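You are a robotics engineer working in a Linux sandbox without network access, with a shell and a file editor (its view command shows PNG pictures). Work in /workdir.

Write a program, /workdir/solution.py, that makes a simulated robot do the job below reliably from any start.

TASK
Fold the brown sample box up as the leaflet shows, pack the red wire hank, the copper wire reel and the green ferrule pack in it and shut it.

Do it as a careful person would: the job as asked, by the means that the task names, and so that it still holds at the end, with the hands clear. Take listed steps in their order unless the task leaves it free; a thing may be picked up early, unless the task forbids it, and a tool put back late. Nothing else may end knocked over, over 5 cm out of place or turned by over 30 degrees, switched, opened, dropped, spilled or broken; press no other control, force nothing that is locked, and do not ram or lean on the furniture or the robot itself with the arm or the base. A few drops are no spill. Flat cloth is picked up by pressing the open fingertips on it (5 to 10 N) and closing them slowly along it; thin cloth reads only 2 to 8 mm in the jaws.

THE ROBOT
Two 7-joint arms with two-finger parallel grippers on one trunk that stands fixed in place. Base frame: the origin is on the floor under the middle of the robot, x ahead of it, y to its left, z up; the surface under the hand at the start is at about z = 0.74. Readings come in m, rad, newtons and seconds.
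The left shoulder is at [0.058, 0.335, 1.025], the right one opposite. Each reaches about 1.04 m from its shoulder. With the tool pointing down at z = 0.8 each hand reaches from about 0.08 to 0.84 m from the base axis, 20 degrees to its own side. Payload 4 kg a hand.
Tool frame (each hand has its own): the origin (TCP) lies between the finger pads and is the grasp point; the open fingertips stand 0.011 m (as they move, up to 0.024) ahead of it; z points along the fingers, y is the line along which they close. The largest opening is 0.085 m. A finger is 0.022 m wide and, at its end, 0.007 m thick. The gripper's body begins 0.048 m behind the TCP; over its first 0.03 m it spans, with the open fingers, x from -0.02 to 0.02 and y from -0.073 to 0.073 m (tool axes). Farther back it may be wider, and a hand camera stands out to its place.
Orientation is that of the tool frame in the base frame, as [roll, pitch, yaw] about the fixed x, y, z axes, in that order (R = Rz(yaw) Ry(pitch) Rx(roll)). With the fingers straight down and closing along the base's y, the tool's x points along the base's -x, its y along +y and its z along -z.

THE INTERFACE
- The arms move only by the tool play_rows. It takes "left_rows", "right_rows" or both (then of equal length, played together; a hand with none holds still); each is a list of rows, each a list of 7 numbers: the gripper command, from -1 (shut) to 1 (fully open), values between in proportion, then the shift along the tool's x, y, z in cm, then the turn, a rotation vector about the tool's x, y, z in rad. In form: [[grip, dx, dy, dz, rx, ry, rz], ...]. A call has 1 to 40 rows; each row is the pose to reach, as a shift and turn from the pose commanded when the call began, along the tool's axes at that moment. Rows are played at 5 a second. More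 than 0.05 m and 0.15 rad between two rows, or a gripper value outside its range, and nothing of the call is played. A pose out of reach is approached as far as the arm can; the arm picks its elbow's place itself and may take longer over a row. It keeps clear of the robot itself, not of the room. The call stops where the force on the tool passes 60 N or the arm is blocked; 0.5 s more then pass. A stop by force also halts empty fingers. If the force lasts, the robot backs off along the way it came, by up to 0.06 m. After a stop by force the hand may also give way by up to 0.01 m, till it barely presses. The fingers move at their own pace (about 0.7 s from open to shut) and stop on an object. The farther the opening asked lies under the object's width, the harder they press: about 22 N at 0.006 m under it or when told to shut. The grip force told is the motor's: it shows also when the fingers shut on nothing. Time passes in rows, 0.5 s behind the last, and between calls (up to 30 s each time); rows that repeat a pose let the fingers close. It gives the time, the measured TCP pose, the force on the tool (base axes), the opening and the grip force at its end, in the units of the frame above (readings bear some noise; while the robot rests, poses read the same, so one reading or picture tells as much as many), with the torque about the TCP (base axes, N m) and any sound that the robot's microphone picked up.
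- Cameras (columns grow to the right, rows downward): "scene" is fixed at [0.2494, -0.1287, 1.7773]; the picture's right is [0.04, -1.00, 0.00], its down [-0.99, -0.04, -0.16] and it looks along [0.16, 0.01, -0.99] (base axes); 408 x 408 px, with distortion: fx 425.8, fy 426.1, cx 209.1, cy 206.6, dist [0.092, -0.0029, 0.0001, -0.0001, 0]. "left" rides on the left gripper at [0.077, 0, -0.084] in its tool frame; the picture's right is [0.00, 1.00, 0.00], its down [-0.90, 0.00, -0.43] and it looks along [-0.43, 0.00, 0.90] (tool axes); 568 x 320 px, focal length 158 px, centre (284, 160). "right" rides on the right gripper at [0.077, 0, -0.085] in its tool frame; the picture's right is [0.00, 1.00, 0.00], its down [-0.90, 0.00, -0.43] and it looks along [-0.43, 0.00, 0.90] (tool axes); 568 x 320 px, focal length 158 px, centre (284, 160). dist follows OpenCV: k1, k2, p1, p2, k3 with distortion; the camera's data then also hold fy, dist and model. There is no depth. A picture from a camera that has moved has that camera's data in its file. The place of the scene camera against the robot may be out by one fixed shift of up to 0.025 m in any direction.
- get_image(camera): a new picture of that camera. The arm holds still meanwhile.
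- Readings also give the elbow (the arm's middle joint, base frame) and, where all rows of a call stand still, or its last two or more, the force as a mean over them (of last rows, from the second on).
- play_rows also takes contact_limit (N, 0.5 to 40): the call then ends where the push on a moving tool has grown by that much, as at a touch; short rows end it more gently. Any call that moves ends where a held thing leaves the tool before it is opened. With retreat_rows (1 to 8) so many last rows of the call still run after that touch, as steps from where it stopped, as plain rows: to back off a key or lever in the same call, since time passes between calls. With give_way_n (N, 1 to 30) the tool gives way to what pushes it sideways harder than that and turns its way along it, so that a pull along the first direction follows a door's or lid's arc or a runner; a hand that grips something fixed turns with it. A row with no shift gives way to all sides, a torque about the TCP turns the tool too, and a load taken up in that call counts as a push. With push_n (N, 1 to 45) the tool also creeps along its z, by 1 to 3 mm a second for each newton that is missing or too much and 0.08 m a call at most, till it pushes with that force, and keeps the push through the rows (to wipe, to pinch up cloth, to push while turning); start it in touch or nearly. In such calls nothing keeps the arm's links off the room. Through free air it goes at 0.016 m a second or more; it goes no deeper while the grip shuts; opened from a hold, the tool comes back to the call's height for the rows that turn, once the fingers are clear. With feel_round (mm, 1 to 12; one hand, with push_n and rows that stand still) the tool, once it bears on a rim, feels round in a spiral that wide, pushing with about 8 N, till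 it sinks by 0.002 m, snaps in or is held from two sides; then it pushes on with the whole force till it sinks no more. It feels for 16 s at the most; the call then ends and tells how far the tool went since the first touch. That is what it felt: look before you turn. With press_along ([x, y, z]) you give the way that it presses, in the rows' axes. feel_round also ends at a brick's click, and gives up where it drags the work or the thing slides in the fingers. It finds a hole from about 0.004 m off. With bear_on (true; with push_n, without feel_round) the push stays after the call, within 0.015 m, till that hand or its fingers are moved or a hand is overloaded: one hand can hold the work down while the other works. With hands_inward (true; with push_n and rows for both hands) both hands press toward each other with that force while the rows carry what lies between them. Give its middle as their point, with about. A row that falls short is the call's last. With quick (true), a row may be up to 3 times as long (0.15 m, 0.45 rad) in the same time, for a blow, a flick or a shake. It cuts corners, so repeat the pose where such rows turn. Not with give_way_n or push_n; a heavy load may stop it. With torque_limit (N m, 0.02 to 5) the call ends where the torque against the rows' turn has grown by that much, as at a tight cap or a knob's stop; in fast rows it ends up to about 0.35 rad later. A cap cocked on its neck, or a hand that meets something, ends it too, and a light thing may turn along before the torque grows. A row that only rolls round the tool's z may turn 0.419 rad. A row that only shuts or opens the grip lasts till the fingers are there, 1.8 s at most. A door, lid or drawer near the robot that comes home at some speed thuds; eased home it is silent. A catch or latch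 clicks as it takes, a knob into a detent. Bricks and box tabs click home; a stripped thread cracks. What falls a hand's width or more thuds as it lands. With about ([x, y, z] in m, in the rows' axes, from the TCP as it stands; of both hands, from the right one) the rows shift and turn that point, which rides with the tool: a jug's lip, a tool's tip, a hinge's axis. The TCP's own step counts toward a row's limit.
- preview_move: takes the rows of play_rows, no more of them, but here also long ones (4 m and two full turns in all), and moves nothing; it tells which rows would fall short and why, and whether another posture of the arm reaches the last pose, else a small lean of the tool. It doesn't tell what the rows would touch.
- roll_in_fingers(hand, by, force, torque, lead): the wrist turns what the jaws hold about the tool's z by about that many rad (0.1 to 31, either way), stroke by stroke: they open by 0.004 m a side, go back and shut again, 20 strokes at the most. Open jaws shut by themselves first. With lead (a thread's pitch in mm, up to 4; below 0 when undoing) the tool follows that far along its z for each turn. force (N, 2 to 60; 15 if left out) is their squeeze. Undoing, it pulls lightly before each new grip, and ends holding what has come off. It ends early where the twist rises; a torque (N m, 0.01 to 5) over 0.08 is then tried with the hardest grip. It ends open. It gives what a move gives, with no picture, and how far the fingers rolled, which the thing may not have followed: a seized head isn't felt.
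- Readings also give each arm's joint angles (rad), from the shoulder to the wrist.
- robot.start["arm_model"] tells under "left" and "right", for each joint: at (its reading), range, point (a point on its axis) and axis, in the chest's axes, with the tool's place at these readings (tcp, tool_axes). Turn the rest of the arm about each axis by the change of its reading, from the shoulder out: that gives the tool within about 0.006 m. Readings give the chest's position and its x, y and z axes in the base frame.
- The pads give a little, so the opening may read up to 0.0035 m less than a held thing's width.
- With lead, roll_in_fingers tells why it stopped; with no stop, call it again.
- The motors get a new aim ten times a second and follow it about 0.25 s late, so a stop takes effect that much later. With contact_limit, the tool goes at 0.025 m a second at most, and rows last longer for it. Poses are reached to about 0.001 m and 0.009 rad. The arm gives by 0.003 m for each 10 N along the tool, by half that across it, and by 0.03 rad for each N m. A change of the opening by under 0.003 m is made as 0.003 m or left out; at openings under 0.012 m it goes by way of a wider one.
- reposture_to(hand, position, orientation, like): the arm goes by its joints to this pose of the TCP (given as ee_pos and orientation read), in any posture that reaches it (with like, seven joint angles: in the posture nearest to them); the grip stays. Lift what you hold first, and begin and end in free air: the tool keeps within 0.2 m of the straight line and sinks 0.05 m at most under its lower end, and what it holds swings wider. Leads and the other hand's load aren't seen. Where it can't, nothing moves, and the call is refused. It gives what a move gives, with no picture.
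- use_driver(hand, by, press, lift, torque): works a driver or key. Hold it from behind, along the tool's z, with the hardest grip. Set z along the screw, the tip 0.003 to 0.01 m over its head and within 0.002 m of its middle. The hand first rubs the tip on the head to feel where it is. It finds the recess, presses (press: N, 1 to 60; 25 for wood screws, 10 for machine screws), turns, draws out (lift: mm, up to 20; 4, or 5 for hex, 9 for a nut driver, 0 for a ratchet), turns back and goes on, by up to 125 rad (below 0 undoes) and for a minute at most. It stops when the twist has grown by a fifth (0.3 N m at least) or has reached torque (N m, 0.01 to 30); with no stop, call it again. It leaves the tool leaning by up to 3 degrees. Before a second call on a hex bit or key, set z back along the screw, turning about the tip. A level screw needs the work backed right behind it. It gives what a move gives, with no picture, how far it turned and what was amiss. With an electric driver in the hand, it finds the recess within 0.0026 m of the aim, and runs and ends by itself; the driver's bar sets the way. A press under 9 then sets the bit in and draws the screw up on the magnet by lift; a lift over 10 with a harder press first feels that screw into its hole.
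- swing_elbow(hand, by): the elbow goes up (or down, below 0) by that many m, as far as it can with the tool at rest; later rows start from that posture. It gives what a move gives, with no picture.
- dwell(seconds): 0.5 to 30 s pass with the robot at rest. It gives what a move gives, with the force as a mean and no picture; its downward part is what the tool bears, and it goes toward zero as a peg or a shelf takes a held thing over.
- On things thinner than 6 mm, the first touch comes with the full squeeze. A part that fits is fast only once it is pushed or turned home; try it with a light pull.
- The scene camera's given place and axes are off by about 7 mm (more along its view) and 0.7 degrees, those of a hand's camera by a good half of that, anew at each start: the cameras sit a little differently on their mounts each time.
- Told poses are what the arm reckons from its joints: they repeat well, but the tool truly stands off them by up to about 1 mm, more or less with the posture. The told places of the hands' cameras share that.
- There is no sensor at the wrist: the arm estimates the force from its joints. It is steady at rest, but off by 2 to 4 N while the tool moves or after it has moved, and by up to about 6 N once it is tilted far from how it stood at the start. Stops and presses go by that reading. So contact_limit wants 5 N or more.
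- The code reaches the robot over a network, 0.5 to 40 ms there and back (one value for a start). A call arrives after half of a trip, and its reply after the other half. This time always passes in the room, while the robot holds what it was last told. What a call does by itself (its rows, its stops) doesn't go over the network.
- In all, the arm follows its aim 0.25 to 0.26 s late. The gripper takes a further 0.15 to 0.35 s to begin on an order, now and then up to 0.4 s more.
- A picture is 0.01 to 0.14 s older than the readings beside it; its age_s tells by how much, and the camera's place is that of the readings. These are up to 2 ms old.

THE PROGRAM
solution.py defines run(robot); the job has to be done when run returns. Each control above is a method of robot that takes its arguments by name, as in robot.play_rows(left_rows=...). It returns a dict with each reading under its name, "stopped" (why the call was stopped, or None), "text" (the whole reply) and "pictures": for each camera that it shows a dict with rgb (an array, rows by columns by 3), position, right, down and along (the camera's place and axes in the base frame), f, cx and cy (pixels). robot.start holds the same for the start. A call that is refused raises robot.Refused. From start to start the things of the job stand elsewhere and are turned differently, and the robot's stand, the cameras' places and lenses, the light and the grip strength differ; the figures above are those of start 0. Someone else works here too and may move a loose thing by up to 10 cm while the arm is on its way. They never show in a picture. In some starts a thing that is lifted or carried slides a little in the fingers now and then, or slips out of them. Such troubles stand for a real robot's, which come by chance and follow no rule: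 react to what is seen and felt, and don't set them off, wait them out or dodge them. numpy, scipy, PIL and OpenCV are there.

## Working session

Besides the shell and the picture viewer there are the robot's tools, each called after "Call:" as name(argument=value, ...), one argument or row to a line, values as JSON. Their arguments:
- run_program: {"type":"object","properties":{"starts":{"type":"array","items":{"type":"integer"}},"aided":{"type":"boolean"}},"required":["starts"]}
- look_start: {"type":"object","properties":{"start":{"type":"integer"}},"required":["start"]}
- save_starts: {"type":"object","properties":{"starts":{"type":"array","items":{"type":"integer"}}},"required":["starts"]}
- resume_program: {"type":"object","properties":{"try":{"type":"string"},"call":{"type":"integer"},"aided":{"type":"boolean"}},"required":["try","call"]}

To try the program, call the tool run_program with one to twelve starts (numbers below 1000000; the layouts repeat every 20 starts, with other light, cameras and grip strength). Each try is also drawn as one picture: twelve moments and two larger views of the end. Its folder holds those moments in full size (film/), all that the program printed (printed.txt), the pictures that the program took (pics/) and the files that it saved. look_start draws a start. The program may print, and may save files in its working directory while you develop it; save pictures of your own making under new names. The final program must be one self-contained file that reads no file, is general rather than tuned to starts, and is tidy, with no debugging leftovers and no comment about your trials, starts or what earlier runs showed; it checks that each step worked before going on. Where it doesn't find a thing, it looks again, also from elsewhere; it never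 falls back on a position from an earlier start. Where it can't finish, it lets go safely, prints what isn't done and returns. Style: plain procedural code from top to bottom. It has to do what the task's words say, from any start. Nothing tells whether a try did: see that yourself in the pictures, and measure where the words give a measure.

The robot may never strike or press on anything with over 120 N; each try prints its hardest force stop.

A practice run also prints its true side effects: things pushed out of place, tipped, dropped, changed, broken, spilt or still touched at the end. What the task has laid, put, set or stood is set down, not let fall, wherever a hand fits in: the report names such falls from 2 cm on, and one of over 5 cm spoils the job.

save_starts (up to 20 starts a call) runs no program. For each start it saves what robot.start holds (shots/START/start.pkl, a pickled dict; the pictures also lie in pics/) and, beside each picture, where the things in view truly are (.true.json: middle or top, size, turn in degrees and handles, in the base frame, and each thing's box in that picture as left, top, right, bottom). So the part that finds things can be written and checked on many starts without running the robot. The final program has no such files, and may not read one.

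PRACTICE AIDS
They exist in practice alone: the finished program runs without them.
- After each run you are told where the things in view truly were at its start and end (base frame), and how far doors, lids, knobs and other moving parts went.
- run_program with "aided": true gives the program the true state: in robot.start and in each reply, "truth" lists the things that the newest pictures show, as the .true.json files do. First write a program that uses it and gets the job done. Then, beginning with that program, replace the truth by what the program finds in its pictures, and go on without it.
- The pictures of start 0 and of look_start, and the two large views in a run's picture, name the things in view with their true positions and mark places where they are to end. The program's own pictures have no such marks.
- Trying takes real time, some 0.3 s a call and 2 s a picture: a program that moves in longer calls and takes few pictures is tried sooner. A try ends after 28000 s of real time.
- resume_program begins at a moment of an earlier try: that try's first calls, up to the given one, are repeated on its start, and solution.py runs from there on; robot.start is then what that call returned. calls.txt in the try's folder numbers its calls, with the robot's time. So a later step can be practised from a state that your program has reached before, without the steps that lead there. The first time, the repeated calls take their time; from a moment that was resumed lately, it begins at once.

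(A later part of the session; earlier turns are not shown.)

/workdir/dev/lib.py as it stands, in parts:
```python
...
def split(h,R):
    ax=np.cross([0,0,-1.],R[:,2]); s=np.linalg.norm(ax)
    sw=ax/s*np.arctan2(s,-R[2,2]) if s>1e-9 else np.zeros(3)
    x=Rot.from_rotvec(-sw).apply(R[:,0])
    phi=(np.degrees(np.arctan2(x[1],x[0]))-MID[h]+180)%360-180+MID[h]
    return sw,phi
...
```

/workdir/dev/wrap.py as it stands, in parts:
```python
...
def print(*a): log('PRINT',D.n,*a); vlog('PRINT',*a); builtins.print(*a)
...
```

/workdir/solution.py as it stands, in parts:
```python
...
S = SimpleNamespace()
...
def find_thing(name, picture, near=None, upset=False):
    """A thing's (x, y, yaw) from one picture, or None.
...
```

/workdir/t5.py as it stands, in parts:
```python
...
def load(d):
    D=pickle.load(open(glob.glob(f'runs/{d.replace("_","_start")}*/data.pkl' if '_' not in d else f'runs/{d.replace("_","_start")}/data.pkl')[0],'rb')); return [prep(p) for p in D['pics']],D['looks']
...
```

View /workdir/v.png

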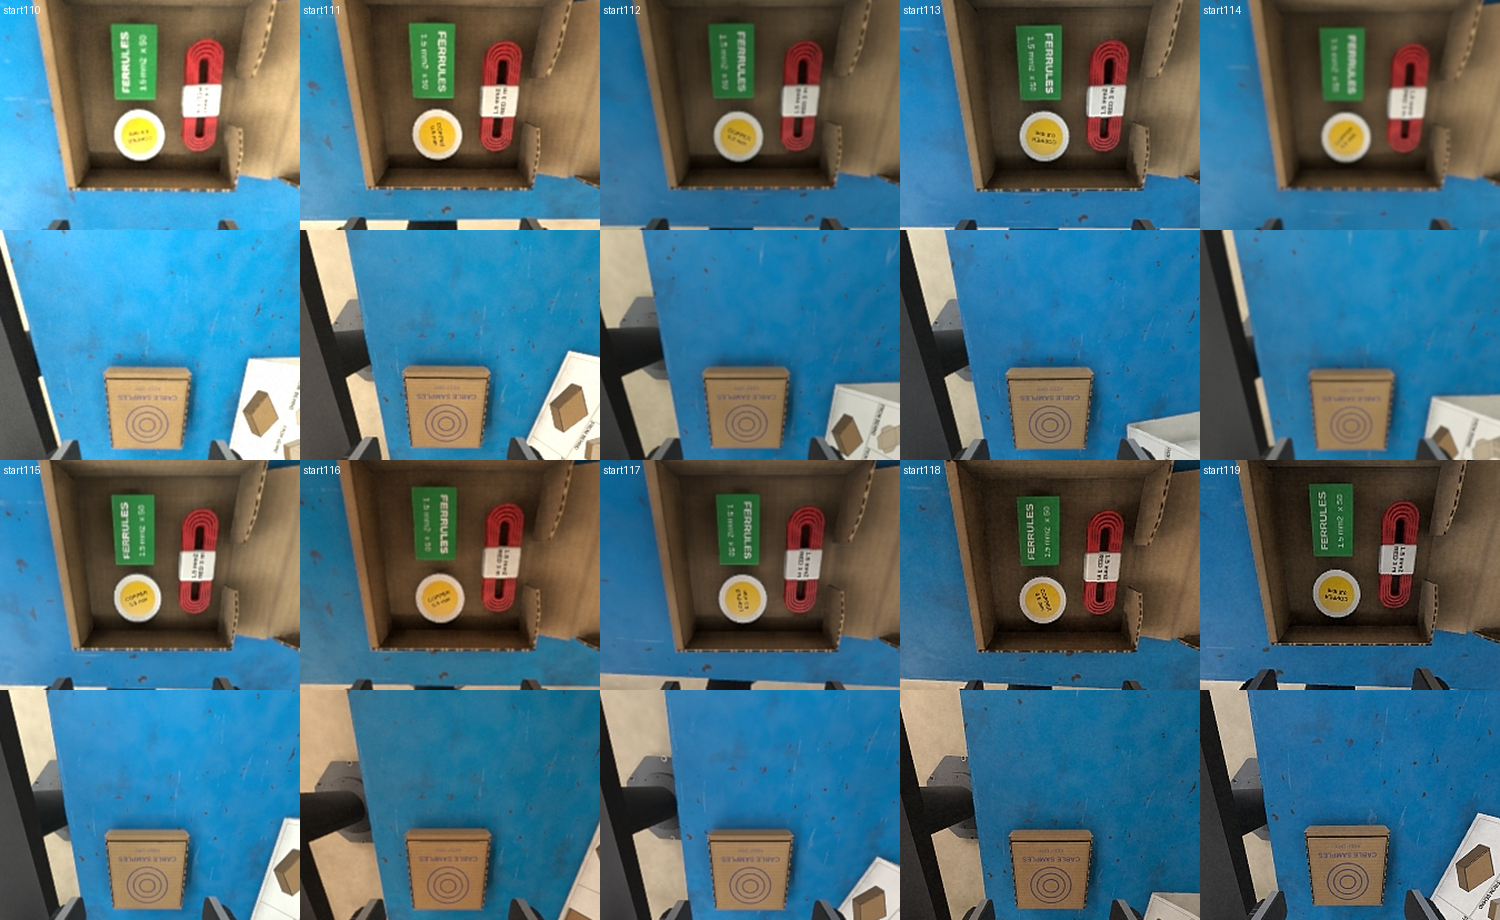

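```bash
cd /workdir && cat > ev.py <<'E'
import glob,json,sys,numpy as np,importlib.util,re
from PIL import Image
sp=importlib.util.spec_from_file_location('s','/workdir/solution.py'); m=importlib.util.module_from_spec(sp); sp.loader.exec_module(m)
m.S.mount={h:np.zeros(6) for h in m.HANDS}; m.S.room=np.ones((len(m.MAP_X),len(m.MAP_Y)),bool)
for d in sorted(sum((glob.glob(f'/workdir/runs/{r}_start*') for r in sys.argv[1:]),[])):
    pr=[l.strip()[14:50] for l in open(d+'/printed.txt') if 'Trying' in l]
    if not pr: continue
    out=[]
    for p in sorted(glob.glob(d+'/pics/*.png')):
        if 'scene' in p: continue
        j=json.load(open(p[:-3]+'json')); z=j['position'][2]-0.74
        if not 0.20<z<0.225: continue
        pic=dict(j,rgb=np.array(Image.open(p).convert('RGB')),hand='left')
        c=np.array(j['position'][:2])*1000; best=None
        for n in m.SIZE:
            f=m.find_thing(n,pic,tuple(c))
            if f and (best is None or np.hypot(*(c-f[:2]))<best[0]): best=(np.hypot(*(c-f[:2])),n,f)
        if best: out.append(f"{p.split('/')[-1][:3]}:{best[1][:3]}({best[2][0]:.0f},{best[2][1]:.0f})")
    print(d[-3:],pr,'\n    ',' '.join(out))
E
python3 ev.py 061 062
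```

```text
100 ['the green ferrule pack is not in the'] 
     023:red(590,93) 042:cop(373,52) 061:gre(356,146) 401:red(656,133) 420:cop(372,241) 438:gre(468,249) 457:gre(554,217)
101 ['stopped in row 4 (left hand): the he', 'the copper wire reel is not in the f'] 
     023:red(534,186) 044:cop(386,70) 063:gre(584,17) 414:red(578,227) 434:red(579,227) 458:cop(386,235) 476:cop(359,333) 478:cop(359,331) 500:gre(655,17)
105 ['stopped in row 1 (left hand): the he', 'stopped in row 4 (left hand): the he'] 
     023:red(616,131) 042:cop(327,190) 062:cop(328,185) 085:cop(328,186) 107:gre(365,-50) 139:red(645,142) 460:red(670,160) 478:cop(340,230) 497:gre(431,248)
106 ['the red wire hank is not in the fing'] 
     023:red(433,182) 044:red(483,138) 046:red(483,136) 075:gre(315,120) 412:red(434,322) 431:cop(632,4) 450:gre(549,233)
109 ['the green ferrule pack is not in the'] 
     023:cop(516,96) 044:gre(386,181) 388:red(663,26) 407:cop(590,170) 426:gre(385,242) 445:gre(344,308) 447:gre(346,303)
110 ['the red wire hank is not in the fing'] 
     023:red(447,242) 045:red(497,288) 068:cop(296,161) 087:gre(305,45) 412:red(447,267) 431:cop(342,238) 449:gre(587,186)
113 ['stopped in row 1 (left hand): the he'] 
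     023:cop(514,53) 043:cop(514,52) 067:gre(474,147) 406:red(641,116) 425:cop(642,5) 444:gre(474,245)
114 ['a finger came down on something besi', 'stopped in row 4 (left hand): the he'] 
     023:red(448,133) 040:red(424,76) 063:cop(292,135) 082:cop(292,135) 104:gre(566,157) 437:red(426,272) 456:cop(527,236) 475:gre(600,174)
115 ['the copper wire reel is not in the f'] 
     024:red(569,139) 043:cop(461,145) 061:cop(496,225) 063:cop(499,230) 087:gre(360,49) 424:red(600,190) 443:cop(460,239) 461:gre(353,247)
117 ['the green ferrule pack is not in the'] 
     023:gre(526,119) 373:red(448,249) 392:cop(619,248) 411:gre(651,162) 430:gre(683,119)
```

Call:
run_program(
  starts=[2416,5127,7332,9909,13018,27005,41211,66614,80123,123456,500007,777701],
)

```text
start 2416: the program ran to its end; ended at 815 s after 417 calls; force stops 0; side effects: none; picture: runs/063_start2416/film.png
truly, at the start (base frame, m): brown sample box middle [0.52, -0.211, 0.741], turned 146.0 degrees; red wire hank middle [0.605, 0.284, 0.749], turned -169.0 degrees; brown sample box inside top [0.519, -0.212, 0.743], turned 146.0 degrees; copper wire reel middle [0.476, 0.005, 0.75], turned -67.0 degrees; green ferrule pack middle [0.675, 0.029, 0.75], turned 133.0 degrees; brown sample box back wall middle [0.456, -0.305, 0.741], turned to -0.0 degrees (shut 90.0, open 0.0); brown sample box right side middle [0.431, -0.15, 0.741], turned to -0.0 degrees (shut 90.0, open 0.0); brown sample box left side middle [0.61, -0.272, 0.741], turned to -0.0 degrees (shut 90.0, open 0.0); brown sample box right back ear middle [0.368, -0.243, 0.741], turned to 0.0 degrees (shut 90.0, open 0.0); brown sample box front wall middle [0.584, -0.117, 0.741], turned to -0.0 degrees (shut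 90.0, open 0.0); brown sample box left back ear middle [0.546, -0.365, 0.741], turned to 0.0 degrees (shut 90.0, open 0.0); brown sample box right front ear middle [0.494, -0.057, 0.741], turned to -0.0 degrees (shut 90.0, open 0.0); brown sample box wall top middle [0.601, -0.093, 0.741], turned to -0.0 degrees (shut 90.0, open 0.0); brown sample box left front ear middle [0.673, -0.179, 0.741], turned to -0.0 degrees (shut 90.0, open 0.0); brown sample box lid middle [0.396, -0.394, 0.741], turned to -0.0 degrees (shut 90.0, open 0.0); brown sample box inner wall middle [0.617, -0.068, 0.741], turned to -0.0 degrees (shut 90.0, open 0.0)
truly, at the end (base frame, m): brown sample box middle [0.532, -0.066, 0.741], turned 179.0 degrees; red wire hank middle [0.605, 0.284, 0.749], turned -169.0 degrees; brown sample box inside top [0.532, -0.068, 0.743], turned 179.0 degrees; copper wire reel middle [0.413, 0.216, 0.75], turned -67.0 degrees; green ferrule pack middle [0.721, 0.156, 0.75], turned 134.0 degrees; brown sample box lid flap middle [0.525, -0.359, 0.857], turned to 23.8 degrees (shut 90.0, open 0.0); brown sample box left lid wing middle [0.602, -0.268, 0.823], turned to 95.6 degrees (shut 90.0, open 0.0); brown sample box right lid wing middle [0.451, -0.265, 0.823], turned to 92.9 degrees (shut 90.0, open 0.0); brown sample box lid middle [0.527, -0.273, 0.803], turned to -1.2 degrees (shut 90.0, open 0.0); brown sample box wall top middle [0.534, 0.017, 0.795], turned to 89.0 degrees (shut 90.0, open 0.0); brown sample box front wall middle [0.534, 0.02, 0.768], turned to 89.5 degrees (shut 90.0, open 0.0); brown sample box inner wall middle [0.534, 0.013, 0.768], turned to 90.2 degrees (shut 90.0, open 0.0); brown sample box back wall middle [0.529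, -0.177, 0.754], turned to 28.0 degrees (shut 90.0, open 0.0); brown sample box right back ear middle [0.478, -0.147, 0.768], turned to 92.1 degrees (shut 90.0, open 0.0); brown sample box left back ear middle [0.582, -0.149, 0.768], turned to 93.3 degrees (shut 90.0, open 0.0); brown sample box left side middle [0.614, -0.069, 0.768], turned to 90.0 degrees (shut 90.0, open 0.0)
truly, parts that move: brown sample box back wall turns from 90 (shut) to 0 (open) degrees: -0 at the start, -0.1 to 84.6 on the way, 28 at the end; brown sample box right side turns from 90 (shut) to 0 (open) degrees: -0 at the start, -0 to 153 on the way, 90 at the end; brown sample box left side turns from 90 (shut) to 0 (open) degrees: -0 at the start, -0 to 152.2 on the way, 90 at the end; brown sample box right back ear turns from 90 (shut) to 0 (open) degrees: 0 at the start, -52.3 to 156.6 on the way, 92.1 at the end; brown sample box front wall turns from 90 (shut) to 0 (open) degrees: -0 at the start, -0.1 to 91 on the way, 89.5 at the end; brown sample box left back ear turns from 90 (shut) to 0 (open) degrees: 0 at the start, -48.6 to 158.5 on the way, 93.3 at the end; brown sample box right front ear turns from 90 (shut) to 0 (open) degrees: -0 at the start, -52.3 to 157.4 on the way, 89.6 at the end; brown sample box wall top turns from 90 (shut) to 0 (open) degrees: -0 at the start, -0 to 97.3 on the way, 89 at the end
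Trying again: the flap's edge slips off the finger
Trying again: the left hand cannot reach
Trying again: the left hand cannot reach
Trying again: the left hand cannot reach
Trying again: the left hand cannot reach
Trying again: the left hand cannot reach
Not done: creasing the lid's flap, and the steps after it.

start 5127: the program ran to its end; ended at 893 s after 436 calls; force stops 0; side effects: none; picture: runs/063_start5127/film.png
truly, at the start (base frame, m): brown sample box middle [0.479, -0.018, 0.741], turned 171.0 degrees; red wire hank middle [0.74, 0.173, 0.749], turned 18.0 degrees; brown sample box inside top [0.478, -0.02, 0.743], turned 171.0 degrees; copper wire reel middle [0.456, 0.356, 0.75], turned -61.0 degrees; green ferrule pack middle [0.437, 0.241, 0.75], turned 76.0 degrees; brown sample box back wall middle [0.462, -0.13, 0.741], turned to -0.0 degrees (shut 90.0, open 0.0); brown sample box inner wall middle [0.504, 0.153, 0.741], turned to -0.0 degrees (shut 90.0, open 0.0); brown sample box right back ear middle [0.355, -0.113, 0.741], turned to 0.0 degrees (shut 90.0, open 0.0); brown sample box right side middle [0.372, -0.002, 0.741], turned to -0.0 degrees (shut 90.0, open 0.0); brown sample box left back ear middle [0.569, -0.146, 0.741], turned to 0.0 degrees (shut 90.0, open 0.0); brown sample box left side middle [0.586, -0.034, 0.741], turned to -0.0 degrees (shut 90.0, open 0.0); brown sample box wall top middle [0.5, 0.123, 0.741], turned to -0.0 degrees (shut 90.0, open 0.0); brown sample box lid middle [0.446, -0.237, 0.741], turned to 0.0 degrees (shut 90.0, open 0.0); brown sample box front wall middle [0.496, 0.094, 0.741], turned to -0.0 degrees (shut 90.0, open 0.0); brown sample box right lid wing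 middle [0.349, -0.226, 0.741], turned to 0.0 degrees (shut 90.0, open 0.0); brown sample box right front ear middle [0.389, 0.109, 0.741], turned to -0.0 degrees (shut 90.0, open 0.0)
truly, at the end (base frame, m): brown sample box wall top middle [0.533, 0.023, 0.795], turned to 89.1 degrees (shut 90.0, open 0.0); brown sample box lid middle [0.529, -0.067, 0.794], turned to 92.4 degrees (shut 90.0, open 0.0); brown sample box lid flap middle [0.533, 0.015, 0.772], turned to 87.3 degrees (shut 90.0, open 0.0); brown sample box front wall middle [0.534, 0.026, 0.768], turned to 89.5 degrees (shut 90.0, open 0.0); brown sample box inner wall middle [0.533, 0.019, 0.768], turned to 90.1 degrees (shut 90.0, open 0.0); brown sample box back wall middle [0.525, -0.148, 0.768], turned to 87.6 degrees (shut 90.0, open 0.0); brown sample box left side middle [0.611, -0.064, 0.768], turned to 89.8 degrees (shut 90.0, open 0.0); brown sample box right side middle [0.448, -0.056, 0.768], turned to 89.8 degrees (shut 90.0, open 0.0); leaflet middle [0.902, -0.177, 0.873], turned -96.0 degrees
truly, parts that move: brown sample box back wall turns from 90 (shut) to 0 (open) degrees: -0 at the start, -0.1 to 90.5 on the way, 87.6 at the end; brown sample box inner wall turns from 90 (shut) to 0 (open) degrees: -0 at the start, -0 to 108.5 on the way, 90.1 at the end; brown sample box right back ear turns from 90 (shut) to 0 (open) degrees: 0 at the start, -61.9 to 156.2 on the way, 89.5 at the end; brown sample box right side turns from 90 (shut) to 0 (open) degrees: -0 at the start, -0 to 155.9 on the way, 89.8 at the end; brown sample box left back ear turns from 90 (shut) to 0 (open) degrees: 0 at the start, -67 to 156.1 on the way, 89.5 at the end; brown sample box left side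 turns from 90 (shut) to 0 (open) degrees: -0 at the start, -0 to 157.6 on the way, 89.8 at the end; brown sample box wall top turns from 90 (shut) to 0 (open) degrees: -0 at the start, -0 to 97.1 on the way, 89.1 at the end; brown sample box lid turns from 90 (shut) to 0 (open) degrees: 0 at the start, -1.2 to 92.4 on the way, 92.4 at the end
The box is folded, packed and shut.

start 7332: the program ran to its end; ended at 879 s after 424 calls; force stops 0; side effects: none; picture: runs/063_start7332/film.png
truly, at the start (base frame, m): brown sample box middle [0.476, -0.235, 0.741], turned -157.0 degrees; red wire hank middle [0.7, 0.108, 0.749], turned 35.0 degrees; brown sample box inside top [0.477, -0.236, 0.743], turned -157.0 degrees; copper wire reel middle [0.603, -0.029, 0.75], turned -113.0 degrees; green ferrule pack middle [0.488, 0.129, 0.75], turned 180.0 degrees; brown sample box left side middle [0.576, -0.192, 0.741], turned to -0.0 degrees (shut 90.0, open 0.0); brown sample box front wall middle [0.432, -0.131, 0.741], turned to -0.0 degrees (shut 90.0, open 0.0); brown sample box back wall middle [0.521, -0.339, 0.741], turned to -0.0 degrees (shut 90.0, open 0.0); brown sample box right side middle [0.377, -0.277, 0.741], turned to -0.0 degrees (shut 90.0, open 0.0); brown sample box left front ear middle [0.532, -0.089, 0.741], turned to -0.0 degrees (shut 90.0, open 0.0); brown sample box wall top middle [0.42, -0.103, 0.741], turned to -0.0 degrees (shut 90.0, open 0.0); brown sample box left back ear middle [0.62, -0.296, 0.741], turned to 0.0 degrees (shut 90.0, open 0.0); brown sample box right front ear middle [0.333, -0.174, 0.741], turned to -0.0 degrees (shut 90.0, open 0.0); brown sample box inner wall middle [0.409,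 -0.076, 0.741], turned to -0.0 degrees (shut 90.0, open 0.0); brown sample box right back ear middle [0.421, -0.381, 0.741], turned to 0.0 degrees (shut 90.0, open 0.0); leaflet middle [0.795, -0.22, 0.873], turned -87.0 degrees
truly, at the end (base frame, m): brown sample box wall top middle [0.477, 0.017, 0.795], turned to 88.8 degrees (shut 90.0, open 0.0); brown sample box lid middle [0.483, -0.073, 0.794], turned to 92.4 degrees (shut 90.0, open 0.0); brown sample box lid flap middle [0.478, 0.009, 0.772], turned to 87.3 degrees (shut 90.0, open 0.0); brown sample box front wall middle [0.477, 0.021, 0.768], turned to 89.5 degrees (shut 90.0, open 0.0); brown sample box inner wall middle [0.477, 0.013, 0.768], turned to 90.4 degrees (shut 90.0, open 0.0); brown sample box right lid wing middle [0.407, -0.075, 0.774], turned to 93.6 degrees (shut 90.0, open 0.0); brown sample box back wall middle [0.488, -0.154, 0.768], turned to 87.6 degrees (shut 90.0, open 0.0); brown sample box right side middle [0.401, -0.071, 0.768], turned to 90.3 degrees (shut 90.0, open 0.0); brown sample box left side middle [0.564, -0.061, 0.768], turned to 89.8 degrees (shut 90.0, open 0.0); leaflet middle [0.795, -0.22, 0.873], turned -87.0 degrees
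truly, parts that move: brown sample box left side turns from 90 (shut) to 0 (open) degrees: -0 at the start, -0 to 155.1 on the way, 89.8 at the end; brown sample box front wall turns from 90 (shut) to 0 (open) degrees: -0 at the start, -0.1 to 90.9 on the way, 89.5 at the end; brown sample box back wall turns from 90 (shut) to 0 (open) degrees: -0 at the start, -0.1 to 90.5 on the way, 87.6 at the end; brown sample box right side turns from 90 (shut) to 0 (open) degrees: -0 at the start, -0 to 156.4 on the way, 90.3 at the end; brown sample box left front ear turns from 90 (shut) to 0 (open) degrees: -0 at the start, -58.8 to 155.7 on the way, 89.6 at the end; brown sample box wall top turns from 90 (shut) to 0 (open) degrees: -0 at the start, -0.3 to 96.7 on the way, 88.8 at the end; brown sample box left back ear turns from 90 (shut) to 0 (open) degrees: 0 at the start, -58.8 to 157.2 on the way, 89.5 at the end; brown sample box right front ear turns from 90 (shut) to 0 (open) degrees: -0 at the start, -63.7 to 157.9 on the way, 89.6 at the end
The box is folded, packed and shut.

start 9909: the program ran to its end; ended at 874 s after 427 calls; force stops 0; side effects: none; picture: runs/063_start9909/film.png
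truly, at the start (base frame, m): brown sample box middle [0.425, -0.169, 0.741], turned -158.0 degrees; red wire hank middle [0.664, 0.032, 0.749], turned -90.0 degrees; brown sample box inside top [0.425, -0.171, 0.743], turned -158.0 degrees; copper wire reel middle [0.51, 0.098, 0.75], turned 94.0 degrees; green ferrule pack middle [0.389, 0.187, 0.75], turned 75.0 degrees; brown sample box back wall middle [0.467, -0.274, 0.741], turned to -0.0 degrees (shut 90.0, open 0.0); brown sample box left back ear middle [0.567, -0.233, 0.741], turned to 0.0 degrees (shut 90.0, open 0.0); brown sample box lid middle [0.508, -0.374, 0.741], turned to 0.0 degrees (shut 90.0, open 0.0); brown sample box right back ear middle [0.367, -0.314, 0.741], turned to 0.0 degrees (shut 90.0, open 0.0); brown sample box left side middle [0.525, -0.129, 0.741], turned to -0.0 degrees (shut 90.0, open 0.0); brown sample box left lid wing middle [0.599, -0.341, 0.741], turned to 0.0 degrees (shut 90.0, open 0.0); brown sample box right side middle [0.324, -0.21, 0.741], turned to -0.0 degrees (shut 90.0, open 0.0); brown sample box right lid wing middle [0.418, -0.414, 0.741], turned to 0.0 degrees (shut 90.0, open 0.0); brown sample box inner wall middle [0.36, -0.009, 0.741], turned to -0.0 degrees (shut 90.0, open 0.0); brown sample box left front ear middle [0.483, -0.024, 0.741], turned to -0.0 degrees (shut 90.0, open 0.0); brown sample box wall top middle [0.371, -0.036, 0.741], turned to -0.0 degrees (shut 90.0, open 0.0)
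truly, at the end (base frame, m): brown sample box wall top middle [0.433, 0.021, 0.795], turned to 89.1 degrees (shut 90.0, open 0.0); brown sample box lid middle [0.436, -0.069, 0.794], turned to 92.3 degrees (shut 90.0, open 0.0); brown sample box lid flap middle [0.433, 0.013, 0.772], turned to 87.4 degrees (shut 90.0, open 0.0); brown sample box front wall middle [0.432, 0.024, 0.768], turned to 89.5 degrees (shut 90.0, open 0.0); brown sample box inner wall middle [0.433, 0.017, 0.768], turned to 90.1 degrees (shut 90.0, open 0.0); brown sample box back wall middle [0.439, -0.15, 0.768], turned to 87.7 degrees (shut 90.0, open 0.0); brown sample box right lid wing middle [0.359, -0.069, 0.774], turned to 92.0 degrees (shut 90.0, open 0.0); brown sample box right side middle [0.354, -0.065, 0.768], turned to 89.9 degrees (shut 90.0, open 0.0); brown sample box left side middle [0.517, -0.059, 0.768], turned to 89.9 degrees (shut 90.0, open 0.0); leaflet middle [0.805, -0.283, 0.873], turned -73.0 degrees
truly, parts that move: brown sample box back wall turns from 90 (shut) to 0 (open) degrees: -0 at the start, -0.1 to 90.5 on the way, 87.7 at the end; brown sample box left back ear turns from 90 (shut) to 0 (open) degrees: 0 at the start, -64.4 to 154.8 on the way, 89.9 at the end; brown sample box lid turns from 90 (shut) to 0 (open) degrees: 0 at the start, -1.4 to 92.4 on the way, 92.3 at the end; brown sample box right back ear turns from 90 (shut) to 0 (open) degrees: 0 at the start, -53.7 to 156.5 on the way, 90.1 at the end; brown sample box left side turns from 90 (shut) to 0 (open) degrees: -0 at the start, -0 to 156.8 on the way, 89.9 at the end; brown sample box left lid wing turns from 90 (shut) to 0 (open) degrees: 0 at the start, 0 to 158.9 on the way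, 94.2 at the end; brown sample box right side turns from 90 (shut) to 0 (open) degrees: -0 at the start, -0 to 153.4 on the way, 89.9 at the end; brown sample box right lid wing turns from 90 (shut) to 0 (open) degrees: 0 at the start, 0 to 155.3 on the way, 92 at the end
The box is folded, packed and shut.

start 13018: the program ran to its end; ended at 933 s after 459 calls; force stops 0; side effects: none; picture: runs/063_start13018/film.png
truly, at the start (base frame, m): brown sample box middle [0.48, -0.25, 0.741], turned -155.0 degrees; red wire hank middle [0.476, 0.14, 0.749], turned 152.0 degrees; brown sample box inside top [0.48, -0.252, 0.743], turned -155.0 degrees; copper wire reel middle [0.639, 0.137, 0.75], turned -161.0 degrees; green ferrule pack middle [0.403, 0.019, 0.75], turned 44.0 degrees; brown sample box back wall middle [0.527, -0.353, 0.741], turned to -0.0 degrees (shut 90.0, open 0.0); brown sample box right back ear middle [0.429, -0.398, 0.741], turned to 0.0 degrees (shut 90.0, open 0.0); brown sample box lid middle [0.573, -0.451, 0.741], turned to 0.0 degrees (shut 90.0, open 0.0); brown sample box right lid wing middle [0.485, -0.495, 0.741], turned to 0.0 degrees (shut 90.0, open 0.0); brown sample box left back ear middle [0.625, -0.307, 0.741], turned to 0.0 degrees (shut 90.0, open 0.0); brown sample box right side middle [0.382, -0.296, 0.741], turned to -0.0 degrees (shut 90.0, open 0.0); brown sample box left lid wing middle [0.663, -0.413, 0.741], turned to 0.0 degrees (shut 90.0, open 0.0); brown sample box left side middle [0.578, -0.205, 0.741], turned to -0.0 degrees (shut 90.0, open 0.0); brown sample box lid flap middle [0.616, -0.545, 0.741], turned to 0.0 degrees (shut 90.0, open 0.0); brown sample box front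 wall middle [0.432, -0.147, 0.741], turned to -0.0 degrees (shut 90.0, open 0.0); brown sample box right front ear middle [0.334, -0.193, 0.741], turned to -0.0 degrees (shut 90.0, open 0.0)
truly, at the end (base frame, m): brown sample box wall top middle [0.475, 0.018, 0.795], turned to 88.9 degrees (shut 90.0, open 0.0); brown sample box lid middle [0.479, -0.073, 0.794], turned to 92.4 degrees (shut 90.0, open 0.0); brown sample box lid flap middle [0.475, 0.01, 0.772], turned to 87.4 degrees (shut 90.0, open 0.0); brown sample box front wall middle [0.475, 0.021, 0.768], turned to 89.5 degrees (shut 90.0, open 0.0); brown sample box inner wall middle [0.475, 0.014, 0.768], turned to 90.3 degrees (shut 90.0, open 0.0); brown sample box back wall middle [0.484, -0.153, 0.768], turned to 87.6 degrees (shut 90.0, open 0.0); brown sample box right lid wing middle [0.404, -0.073, 0.774], turned to 94.4 degrees (shut 90.0, open 0.0); brown sample box left side middle [0.56, -0.061, 0.768], turned to 90.0 degrees (shut 90.0, open 0.0); brown sample box right side middle [0.398, -0.07, 0.768], turned to 89.9 degrees (shut 90.0, open 0.0); leaflet middle [0.853, -0.333, 0.873], turned -88.0 degrees
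truly, parts that move: brown sample box back wall turns from 90 (shut) to 0 (open) degrees: -0 at the start, -0.1 to 90.5 on the way, 87.6 at the end; brown sample box right back ear turns from 90 (shut) to 0 (open) degrees: 0 at the start, -59.8 to 156.4 on the way, 89.8 at the end; brown sample box lid turns from 90 (shut) to 0 (open) degrees: 0 at the start, -1.4 to 92.4 on the way, 92.4 at the end; brown sample box right lid wing turns from 90 (shut) to 0 (open) degrees: 0 at the start, 0 to 159.1 on the way, 94.4 at the end; brown sample box left back ear turns from 90 (shut) to 0 (open) degrees: 0 at the start, -68 to 155.6 on the way, 89.6 at the end; brown sample box right side turns from 90 (shut) to 0 (open) degrees: -0 at the start, -0 to 155.2 on the way, 89.9 at the end; brown sample box left lid wing turns from 90 (shut) to 0 (open) degrees: 0 at the start, 0 to 162.7 on the way, 96.5 at the end; brown sample box left side turns from 90 (shut) to 0 (open) degrees: -0 at the start, -0 to 157.8 on the way, 90 at the end
Trying again: the green ferrule pack is not in the fingers
The box is folded, packed and shut.

start 27005: the program ran to its end; ended at 976 s after 478 calls; force stops 0; side effects: none; picture: runs/063_start27005/film.png
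truly, at the start (base frame, m): brown sample box middle [0.535, -0.186, 0.741], turned 149.0 degrees; red wire hank middle [0.616, 0.131, 0.749], turned -68.0 degrees; brown sample box inside top [0.534, -0.188, 0.743], turned 149.0 degrees; copper wire reel middle [0.328, 0.192, 0.75], turned 59.0 degrees; green ferrule pack middle [0.366, -0.049, 0.75], turned -63.0 degrees; brown sample box left back ear middle [0.57, -0.338, 0.741], turned to 0.0 degrees (shut 90.0, open 0.0); brown sample box back wall middle [0.477, -0.284, 0.741], turned to -0.0 degrees (shut 90.0, open 0.0); brown sample box left lid wing middle [0.504, -0.429, 0.741], turned to 0.0 degrees (shut 90.0, open 0.0); brown sample box lid middle [0.422, -0.376, 0.741], turned to 0.0 degrees (shut 90.0, open 0.0); brown sample box left side middle [0.628, -0.242, 0.741], turned to -0.0 degrees (shut 90.0, open 0.0); brown sample box right back ear middle [0.385, -0.227, 0.741], turned to 0.0 degrees (shut 90.0, open 0.0); brown sample box right lid wing middle [0.336, -0.329, 0.741], turned to 0.0 degrees (shut 90.0, open 0.0); brown sample box lid flap middle [0.369, -0.465, 0.741], turned to 0.0 degrees (shut 90.0, open 0.0); brown sample box right side middle [0.443, -0.131, 0.741], turned to -0.0 degrees (shut 90.0, open 0.0); brown sample box left front ear middle [0.686, -0.145, 0.741], turned to -0.0 degrees (shut 90.0, open 0.0); brown sample box front wall middle [0.594, -0.089, 0.741], turned to -0.0 degrees (shut 90.0, open 0.0)
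truly, at the end (base frame, m): brown sample box middle [0.449, -0.064, 0.741], turned 174.0 degrees; brown sample box wall top middle [0.458, 0.019, 0.795], turned to 89.2 degrees (shut 90.0, open 0.0); brown sample box lid middle [0.448, -0.071, 0.794], turned to 92.4 degrees (shut 90.0, open 0.0); brown sample box lid flap middle [0.457, 0.01, 0.772], turned to 87.3 degrees (shut 90.0, open 0.0); brown sample box front wall middle [0.458, 0.022, 0.768], turned to 89.5 degrees (shut 90.0, open 0.0); brown sample box inner wall middle [0.458, 0.015, 0.768], turned to 90.0 degrees (shut 90.0, open 0.0); brown sample box right lid wing middle [0.373, -0.06, 0.774], turned to 93.3 degrees (shut 90.0, open 0.0); brown sample box back wall middle [0.439, -0.152, 0.768], turned to 87.6 degrees (shut 90.0, open 0.0); brown sample box left side middle [0.53, -0.073, 0.768], turned to 89.7 degrees (shut 90.0, open 0.0); brown sample box right side middle [0.368, -0.055, 0.768], turned to 89.9 degrees (shut 90.0, open 0.0); leaflet middle [0.83, -0.116, 0.873], turned -81.0 degrees
truly, parts that move: brown sample box left back ear turns from 90 (shut) to 0 (open) degrees: 0 at the start, -42.7 to 159.1 on the way, 89.5 at the end; brown sample box back wall turns from 90 (shut) to 0 (open) degrees: -0 at the start, -0.1 to 90.5 on the way, 87.6 at the end; brown sample box left lid wing turns from 90 (shut) to 0 (open) degrees: 0 at the start, 0 to 158.4 on the way, 93.8 at the end; brown sample box lid turns from 90 (shut) to 0 (open) degrees: 0 at the start, -1.4 to 92.4 on the way, 92.4 at the end; brown sample box left side turns from 90 (shut) to 0 (open) degrees: -0 at the start, -0 to 150.6 on the way, 89.7 at the end; brown sample box right back ear turns from 90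 (shut) to 0 (open) degrees: 0 at the start, -48.6 to 154.9 on the way, 89.5 at the end; brown sample box right lid wing turns from 90 (shut) to 0 (open) degrees: 0 at the start, 0 to 157.5 on the way, 93.3 at the end; brown sample box lid flap turns from 90 (shut) to 0 (open) degrees: 0 at the start, 0 to 110.3 on the way, 87.3 at the end
Trying again: stopped in row 4 (left hand): the held thing left the tool; the commanded pose is now the measured one
The box is folded, packed and shut.

start 41211: the program ran to its end; ended at 881 s after 430 calls; force stops 0; side effects: none; picture: runs/063_start41211/film.png
truly, at the start (base frame, m): brown sample box middle [0.39, -0.127, 0.741], turned -178.0 degrees; red wire hank middle [0.449, 0.202, 0.749], turned -89.0 degrees; brown sample box inside top [0.39, -0.128, 0.743], turned -178.0 degrees; copper wire reel middle [0.38, 0.17, 0.75], turned -171.0 degrees; green ferrule pack middle [0.297, 0.209, 0.75], turned -152.0 degrees; brown sample box left side middle [0.498, -0.123, 0.741], turned to -0.0 degrees (shut 90.0, open 0.0); leaflet middle [0.734, -0.162, 0.873], turned -101.0 degrees; brown sample box left front ear middle [0.494, -0.011, 0.741], turned to -0.0 degrees (shut 90.0, open 0.0); brown sample box left back ear middle [0.501, -0.236, 0.741], turned to 0.0 degrees (shut 90.0, open 0.0); brown sample box front wall middle [0.386, -0.013, 0.741], turned to -0.0 degrees (shut 90.0, open 0.0); brown sample box wall top middle [0.385, 0.017, 0.741], turned to -0.0 degrees (shut 90.0, open 0.0); brown sample box back wall middle [0.393, -0.24, 0.741], turned to -0.0 degrees (shut 90.0, open 0.0); brown sample box inner wall middle [0.384, 0.046, 0.741], turned to -0.0 degrees (shut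 90.0, open 0.0); brown sample box right side middle [0.281, -0.13, 0.741], turned to -0.0 degrees (shut 90.0, open 0.0); brown sample box left lid wing middle [0.494, -0.348, 0.741], turned to 0.0 degrees (shut 90.0, open 0.0); brown sample box right front ear middle [0.278, -0.017, 0.741], turned to -0.0 degrees (shut 90.0, open 0.0)
truly, at the end (base frame, m): brown sample box wall top middle [0.418, 0.015, 0.795], turned to 89.6 degrees (shut 90.0, open 0.0); brown sample box lid middle [0.419, -0.076, 0.794], turned to 92.3 degrees (shut 90.0, open 0.0); brown sample box lid flap middle [0.418, 0.007, 0.772], turned to 87.4 degrees (shut 90.0, open 0.0); brown sample box front wall middle [0.418, 0.018, 0.768], turned to 89.5 degrees (shut 90.0, open 0.0); brown sample box inner wall middle [0.418, 0.011, 0.768], turned to 89.6 degrees (shut 90.0, open 0.0); brown sample box back wall middle [0.42, -0.156, 0.768], turned to 87.7 degrees (shut 90.0, open 0.0); brown sample box right lid wing middle [0.343, -0.073, 0.774], turned to 93.4 degrees (shut 90.0, open 0.0); brown sample box left side middle [0.501, -0.067, 0.768], turned to 89.8 degrees (shut 90.0, open 0.0); brown sample box right side middle [0.337, -0.07, 0.768], turned to 89.8 degrees (shut 90.0, open 0.0); leaflet middle [0.734, -0.162, 0.873], turned -101.0 degrees
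truly, parts that move: brown sample box left side turns from 90 (shut) to 0 (open) degrees: -0 at the start, -0 to 157.9 on the way, 89.8 at the end; brown sample box left front ear turns from 90 (shut) to 0 (open) degrees: -0 at the start, -68.5 to 157 on the way, 89.6 at the end; brown sample box left back ear turns from 90 (shut) to 0 (open) degrees: 0 at the start, -68.5 to 156.6 on the way, 90.4 at the end; brown sample box front wall turns from 90 (shut) to 0 (open) degrees: -0 at the start, -0.1 to 90.9 on the way, 89.5 at the end; brown sample box wall top turns from 90 (shut) to 0 (open) degrees: -0 at the start, -0 to 96.6 on the way, 89.6 at the end; brown sample box back wall turns from 90 (shut) to 0 (open) degrees: -0 at the start, -0.2 to 90.5 on the way, 87.7 at the end; brown sample box inner wall turns from 90 (shut) to 0 (open) degrees: -0 at the start, -0 to 109.3 on the way, 89.6 at the end; brown sample box right side turns from 90 (shut) to 0 (open) degrees: -0 at the start, -0 to 156.7 on the way, 89.8 at the end
The box is folded, packed and shut.

start 66614: the program ran to its end; ended at 943 s after 471 calls; force stops 0; side effects: none; picture: runs/063_start66614/film.png
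truly, at the start (base frame, m): brown sample box middle [0.335, -0.176, 0.741], turned -167.0 degrees; red wire hank middle [0.447, 0.138, 0.749], turned -151.0 degrees; brown sample box inside top [0.335, -0.178, 0.743], turned -167.0 degrees; copper wire reel middle [0.295, 0.14, 0.75], turned -45.0 degrees; green ferrule pack middle [0.566, 0.162, 0.75], turned -160.0 degrees; leaflet middle [0.71, -0.23, 0.873], turned -88.0 degrees; brown sample box left back ear middle [0.466, -0.261, 0.741], turned to 0.0 degrees (shut 90.0, open 0.0); brown sample box left lid wing middle [0.482, -0.372, 0.741], turned to 0.0 degrees (shut 90.0, open 0.0); brown sample box left side middle [0.44, -0.151, 0.741], turned to -0.0 degrees (shut 90.0, open 0.0); brown sample box back wall middle [0.361, -0.286, 0.741], turned to -0.0 degrees (shut 90.0, open 0.0); brown sample box lid middle [0.386, -0.391, 0.741], turned to 0.0 degrees (shut 90.0, open 0.0); brown sample box lid flap middle [0.41, -0.492, 0.741], turned to 0.0 degrees (shut 90.0, open 0.0); brown sample box left front ear middle [0.414, -0.042, 0.741], turned to -0.0 degrees (shut 90.0, open 0.0); brown sample box right lid wing middle [0.292, -0.417, 0.741], turned to 0.0 degrees (shut 90.0, open 0.0); brown sample box inner wall middle [0.295, -0.008, 0.741], turned to -0.0 degrees (shut 90.0, open 0.0); brown sample box right back ear middle [0.256, -0.31, 0.741], turned to 0.0 degrees (shut 90.0, open 0.0)
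truly, at the end (base frame, m): brown sample box wall top middle [0.419, 0.034, 0.795], turned to 89.1 degrees (shut 90.0, open 0.0); brown sample box lid middle [0.423, -0.056, 0.794], turned to 92.2 degrees (shut 90.0, open 0.0); brown sample box lid flap middle [0.419, 0.026, 0.772], turned to 87.5 degrees (shut 90.0, open 0.0); brown sample box front wall middle [0.419, 0.037, 0.768], turned to 89.5 degrees (shut 90.0, open 0.0); brown sample box inner wall middle [0.419, 0.03, 0.768], turned to 90.1 degrees (shut 90.0, open 0.0); brown sample box back wall middle [0.426, -0.137, 0.768], turned to 87.8 degrees (shut 90.0, open 0.0); brown sample box right lid wing middle [0.347, -0.056, 0.774], turned to 94.4 degrees (shut 90.0, open 0.0); brown sample box left side middle [0.504, -0.046, 0.768], turned to 89.7 degrees (shut 90.0, open 0.0); brown sample box right side middle [0.341, -0.053, 0.768], turned to 89.8 degrees (shut 90.0, open 0.0); leaflet middle [0.71, -0.23, 0.873], turned -88.0 degrees
truly, parts that move: brown sample box left back ear turns from 90 (shut) to 0 (open) degrees: 0 at the start, -37.6 to 156.5 on the way, 91.5 at the end; brown sample box left lid wing turns from 90 (shut) to 0 (open) degrees: 0 at the start, 0 to 158.6 on the way, 94 at the end; brown sample box left side turns from 90 (shut) to 0 (open) degrees: -0 at the start, -0 to 149.2 on the way, 89.7 at the end; brown sample box back wall turns from 90 (shut) to 0 (open) degrees: -0 at the start, -0.1 to 90.5 on the way, 87.8 at the end; brown sample box lid turns from 90 (shut) to 0 (open) degrees: 0 at the start, -0.6 to 92.2 on the way, 92.2 at the end; brown sample box lid flap turns from 90 (shut) to 0 (open) degrees: 0 at the start, 0 to 116.6 on the way, 87.5 at the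 end; brown sample box left front ear turns from 90 (shut) to 0 (open) degrees: -0 at the start, -37.6 to 158.1 on the way, 89.6 at the end; brown sample box right lid wing turns from 90 (shut) to 0 (open) degrees: 0 at the start, 0 to 159.1 on the way, 94.4 at the end
Trying again: stopped in row 4 (left hand): the held thing left the tool; the commanded pose is now the measured one
The box is folded, packed and shut.

start 80123: the program ran to its end; ended at 985 s after 482 calls; force stops 0; side effects: none; picture: runs/063_start80123/film.png
truly, at the start (base frame, m): brown sample box middle [0.509, -0.19, 0.741], turned 179.0 degrees; red wire hank middle [0.525, 0.155, 0.749], turned -123.0 degrees; brown sample box inside top [0.509, -0.192, 0.743], turned 179.0 degrees; copper wire reel middle [0.319, -0.114, 0.75], turned -10.0 degrees; green ferrule pack middle [0.376, 0.202, 0.75], turned -142.0 degrees; brown sample box back wall middle [0.508, -0.303, 0.741], turned to -0.0 degrees (shut 90.0, open 0.0); brown sample box right back ear middle [0.4, -0.302, 0.741], turned to 0.0 degrees (shut 90.0, open 0.0); brown sample box right side middle [0.4, -0.189, 0.741], turned to -0.0 degrees (shut 90.0, open 0.0); brown sample box left back ear middle [0.616, -0.304, 0.741], turned to 0.0 degrees (shut 90.0, open 0.0); brown sample box lid middle [0.507, -0.411, 0.741], turned to 0.0 degrees (shut 90.0, open 0.0); brown sample box left side middle [0.617, -0.191, 0.741], turned to -0.0 degrees (shut 90.0, open 0.0); brown sample box right lid wing middle [0.409, -0.414, 0.741], turned to 0.0 degrees (shut 90.0, open 0.0); brown sample box front wall middle [0.51, -0.077, 0.741], turned to -0.0 degrees (shut 90.0, open 0.0); brown sample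 box right front ear middle [0.402, -0.077, 0.741], turned to -0.0 degrees (shut 90.0, open 0.0); brown sample box left lid wing middle [0.604, -0.416, 0.741], turned to 0.0 degrees (shut 90.0, open 0.0); brown sample box inner wall middle [0.51, -0.018, 0.741], turned to -0.0 degrees (shut 90.0, open 0.0)
truly, at the end (base frame, m): brown sample box wall top middle [0.442, 0.022, 0.795], turned to 89.5 degrees (shut 90.0, open 0.0); brown sample box lid middle [0.443, -0.069, 0.794], turned to 92.4 degrees (shut 90.0, open 0.0); brown sample box lid flap middle [0.442, 0.014, 0.772], turned to 87.3 degrees (shut 90.0, open 0.0); brown sample box front wall middle [0.442, 0.025, 0.768], turned to 89.5 degrees (shut 90.0, open 0.0); brown sample box inner wall middle [0.442, 0.018, 0.768], turned to 89.7 degrees (shut 90.0, open 0.0); brown sample box back wall middle [0.443, -0.149, 0.768], turned to 87.6 degrees (shut 90.0, open 0.0); brown sample box right lid wing middle [0.367, -0.066, 0.774], turned to 93.3 degrees (shut 90.0, open 0.0); brown sample box left side middle [0.524, -0.061, 0.768], turned to 89.8 degrees (shut 90.0, open 0.0); brown sample box right side middle [0.361, -0.062, 0.768], turned to 89.8 degrees (shut 90.0, open 0.0); leaflet middle [0.806, -0.279, 0.873], turned -90.0 degrees
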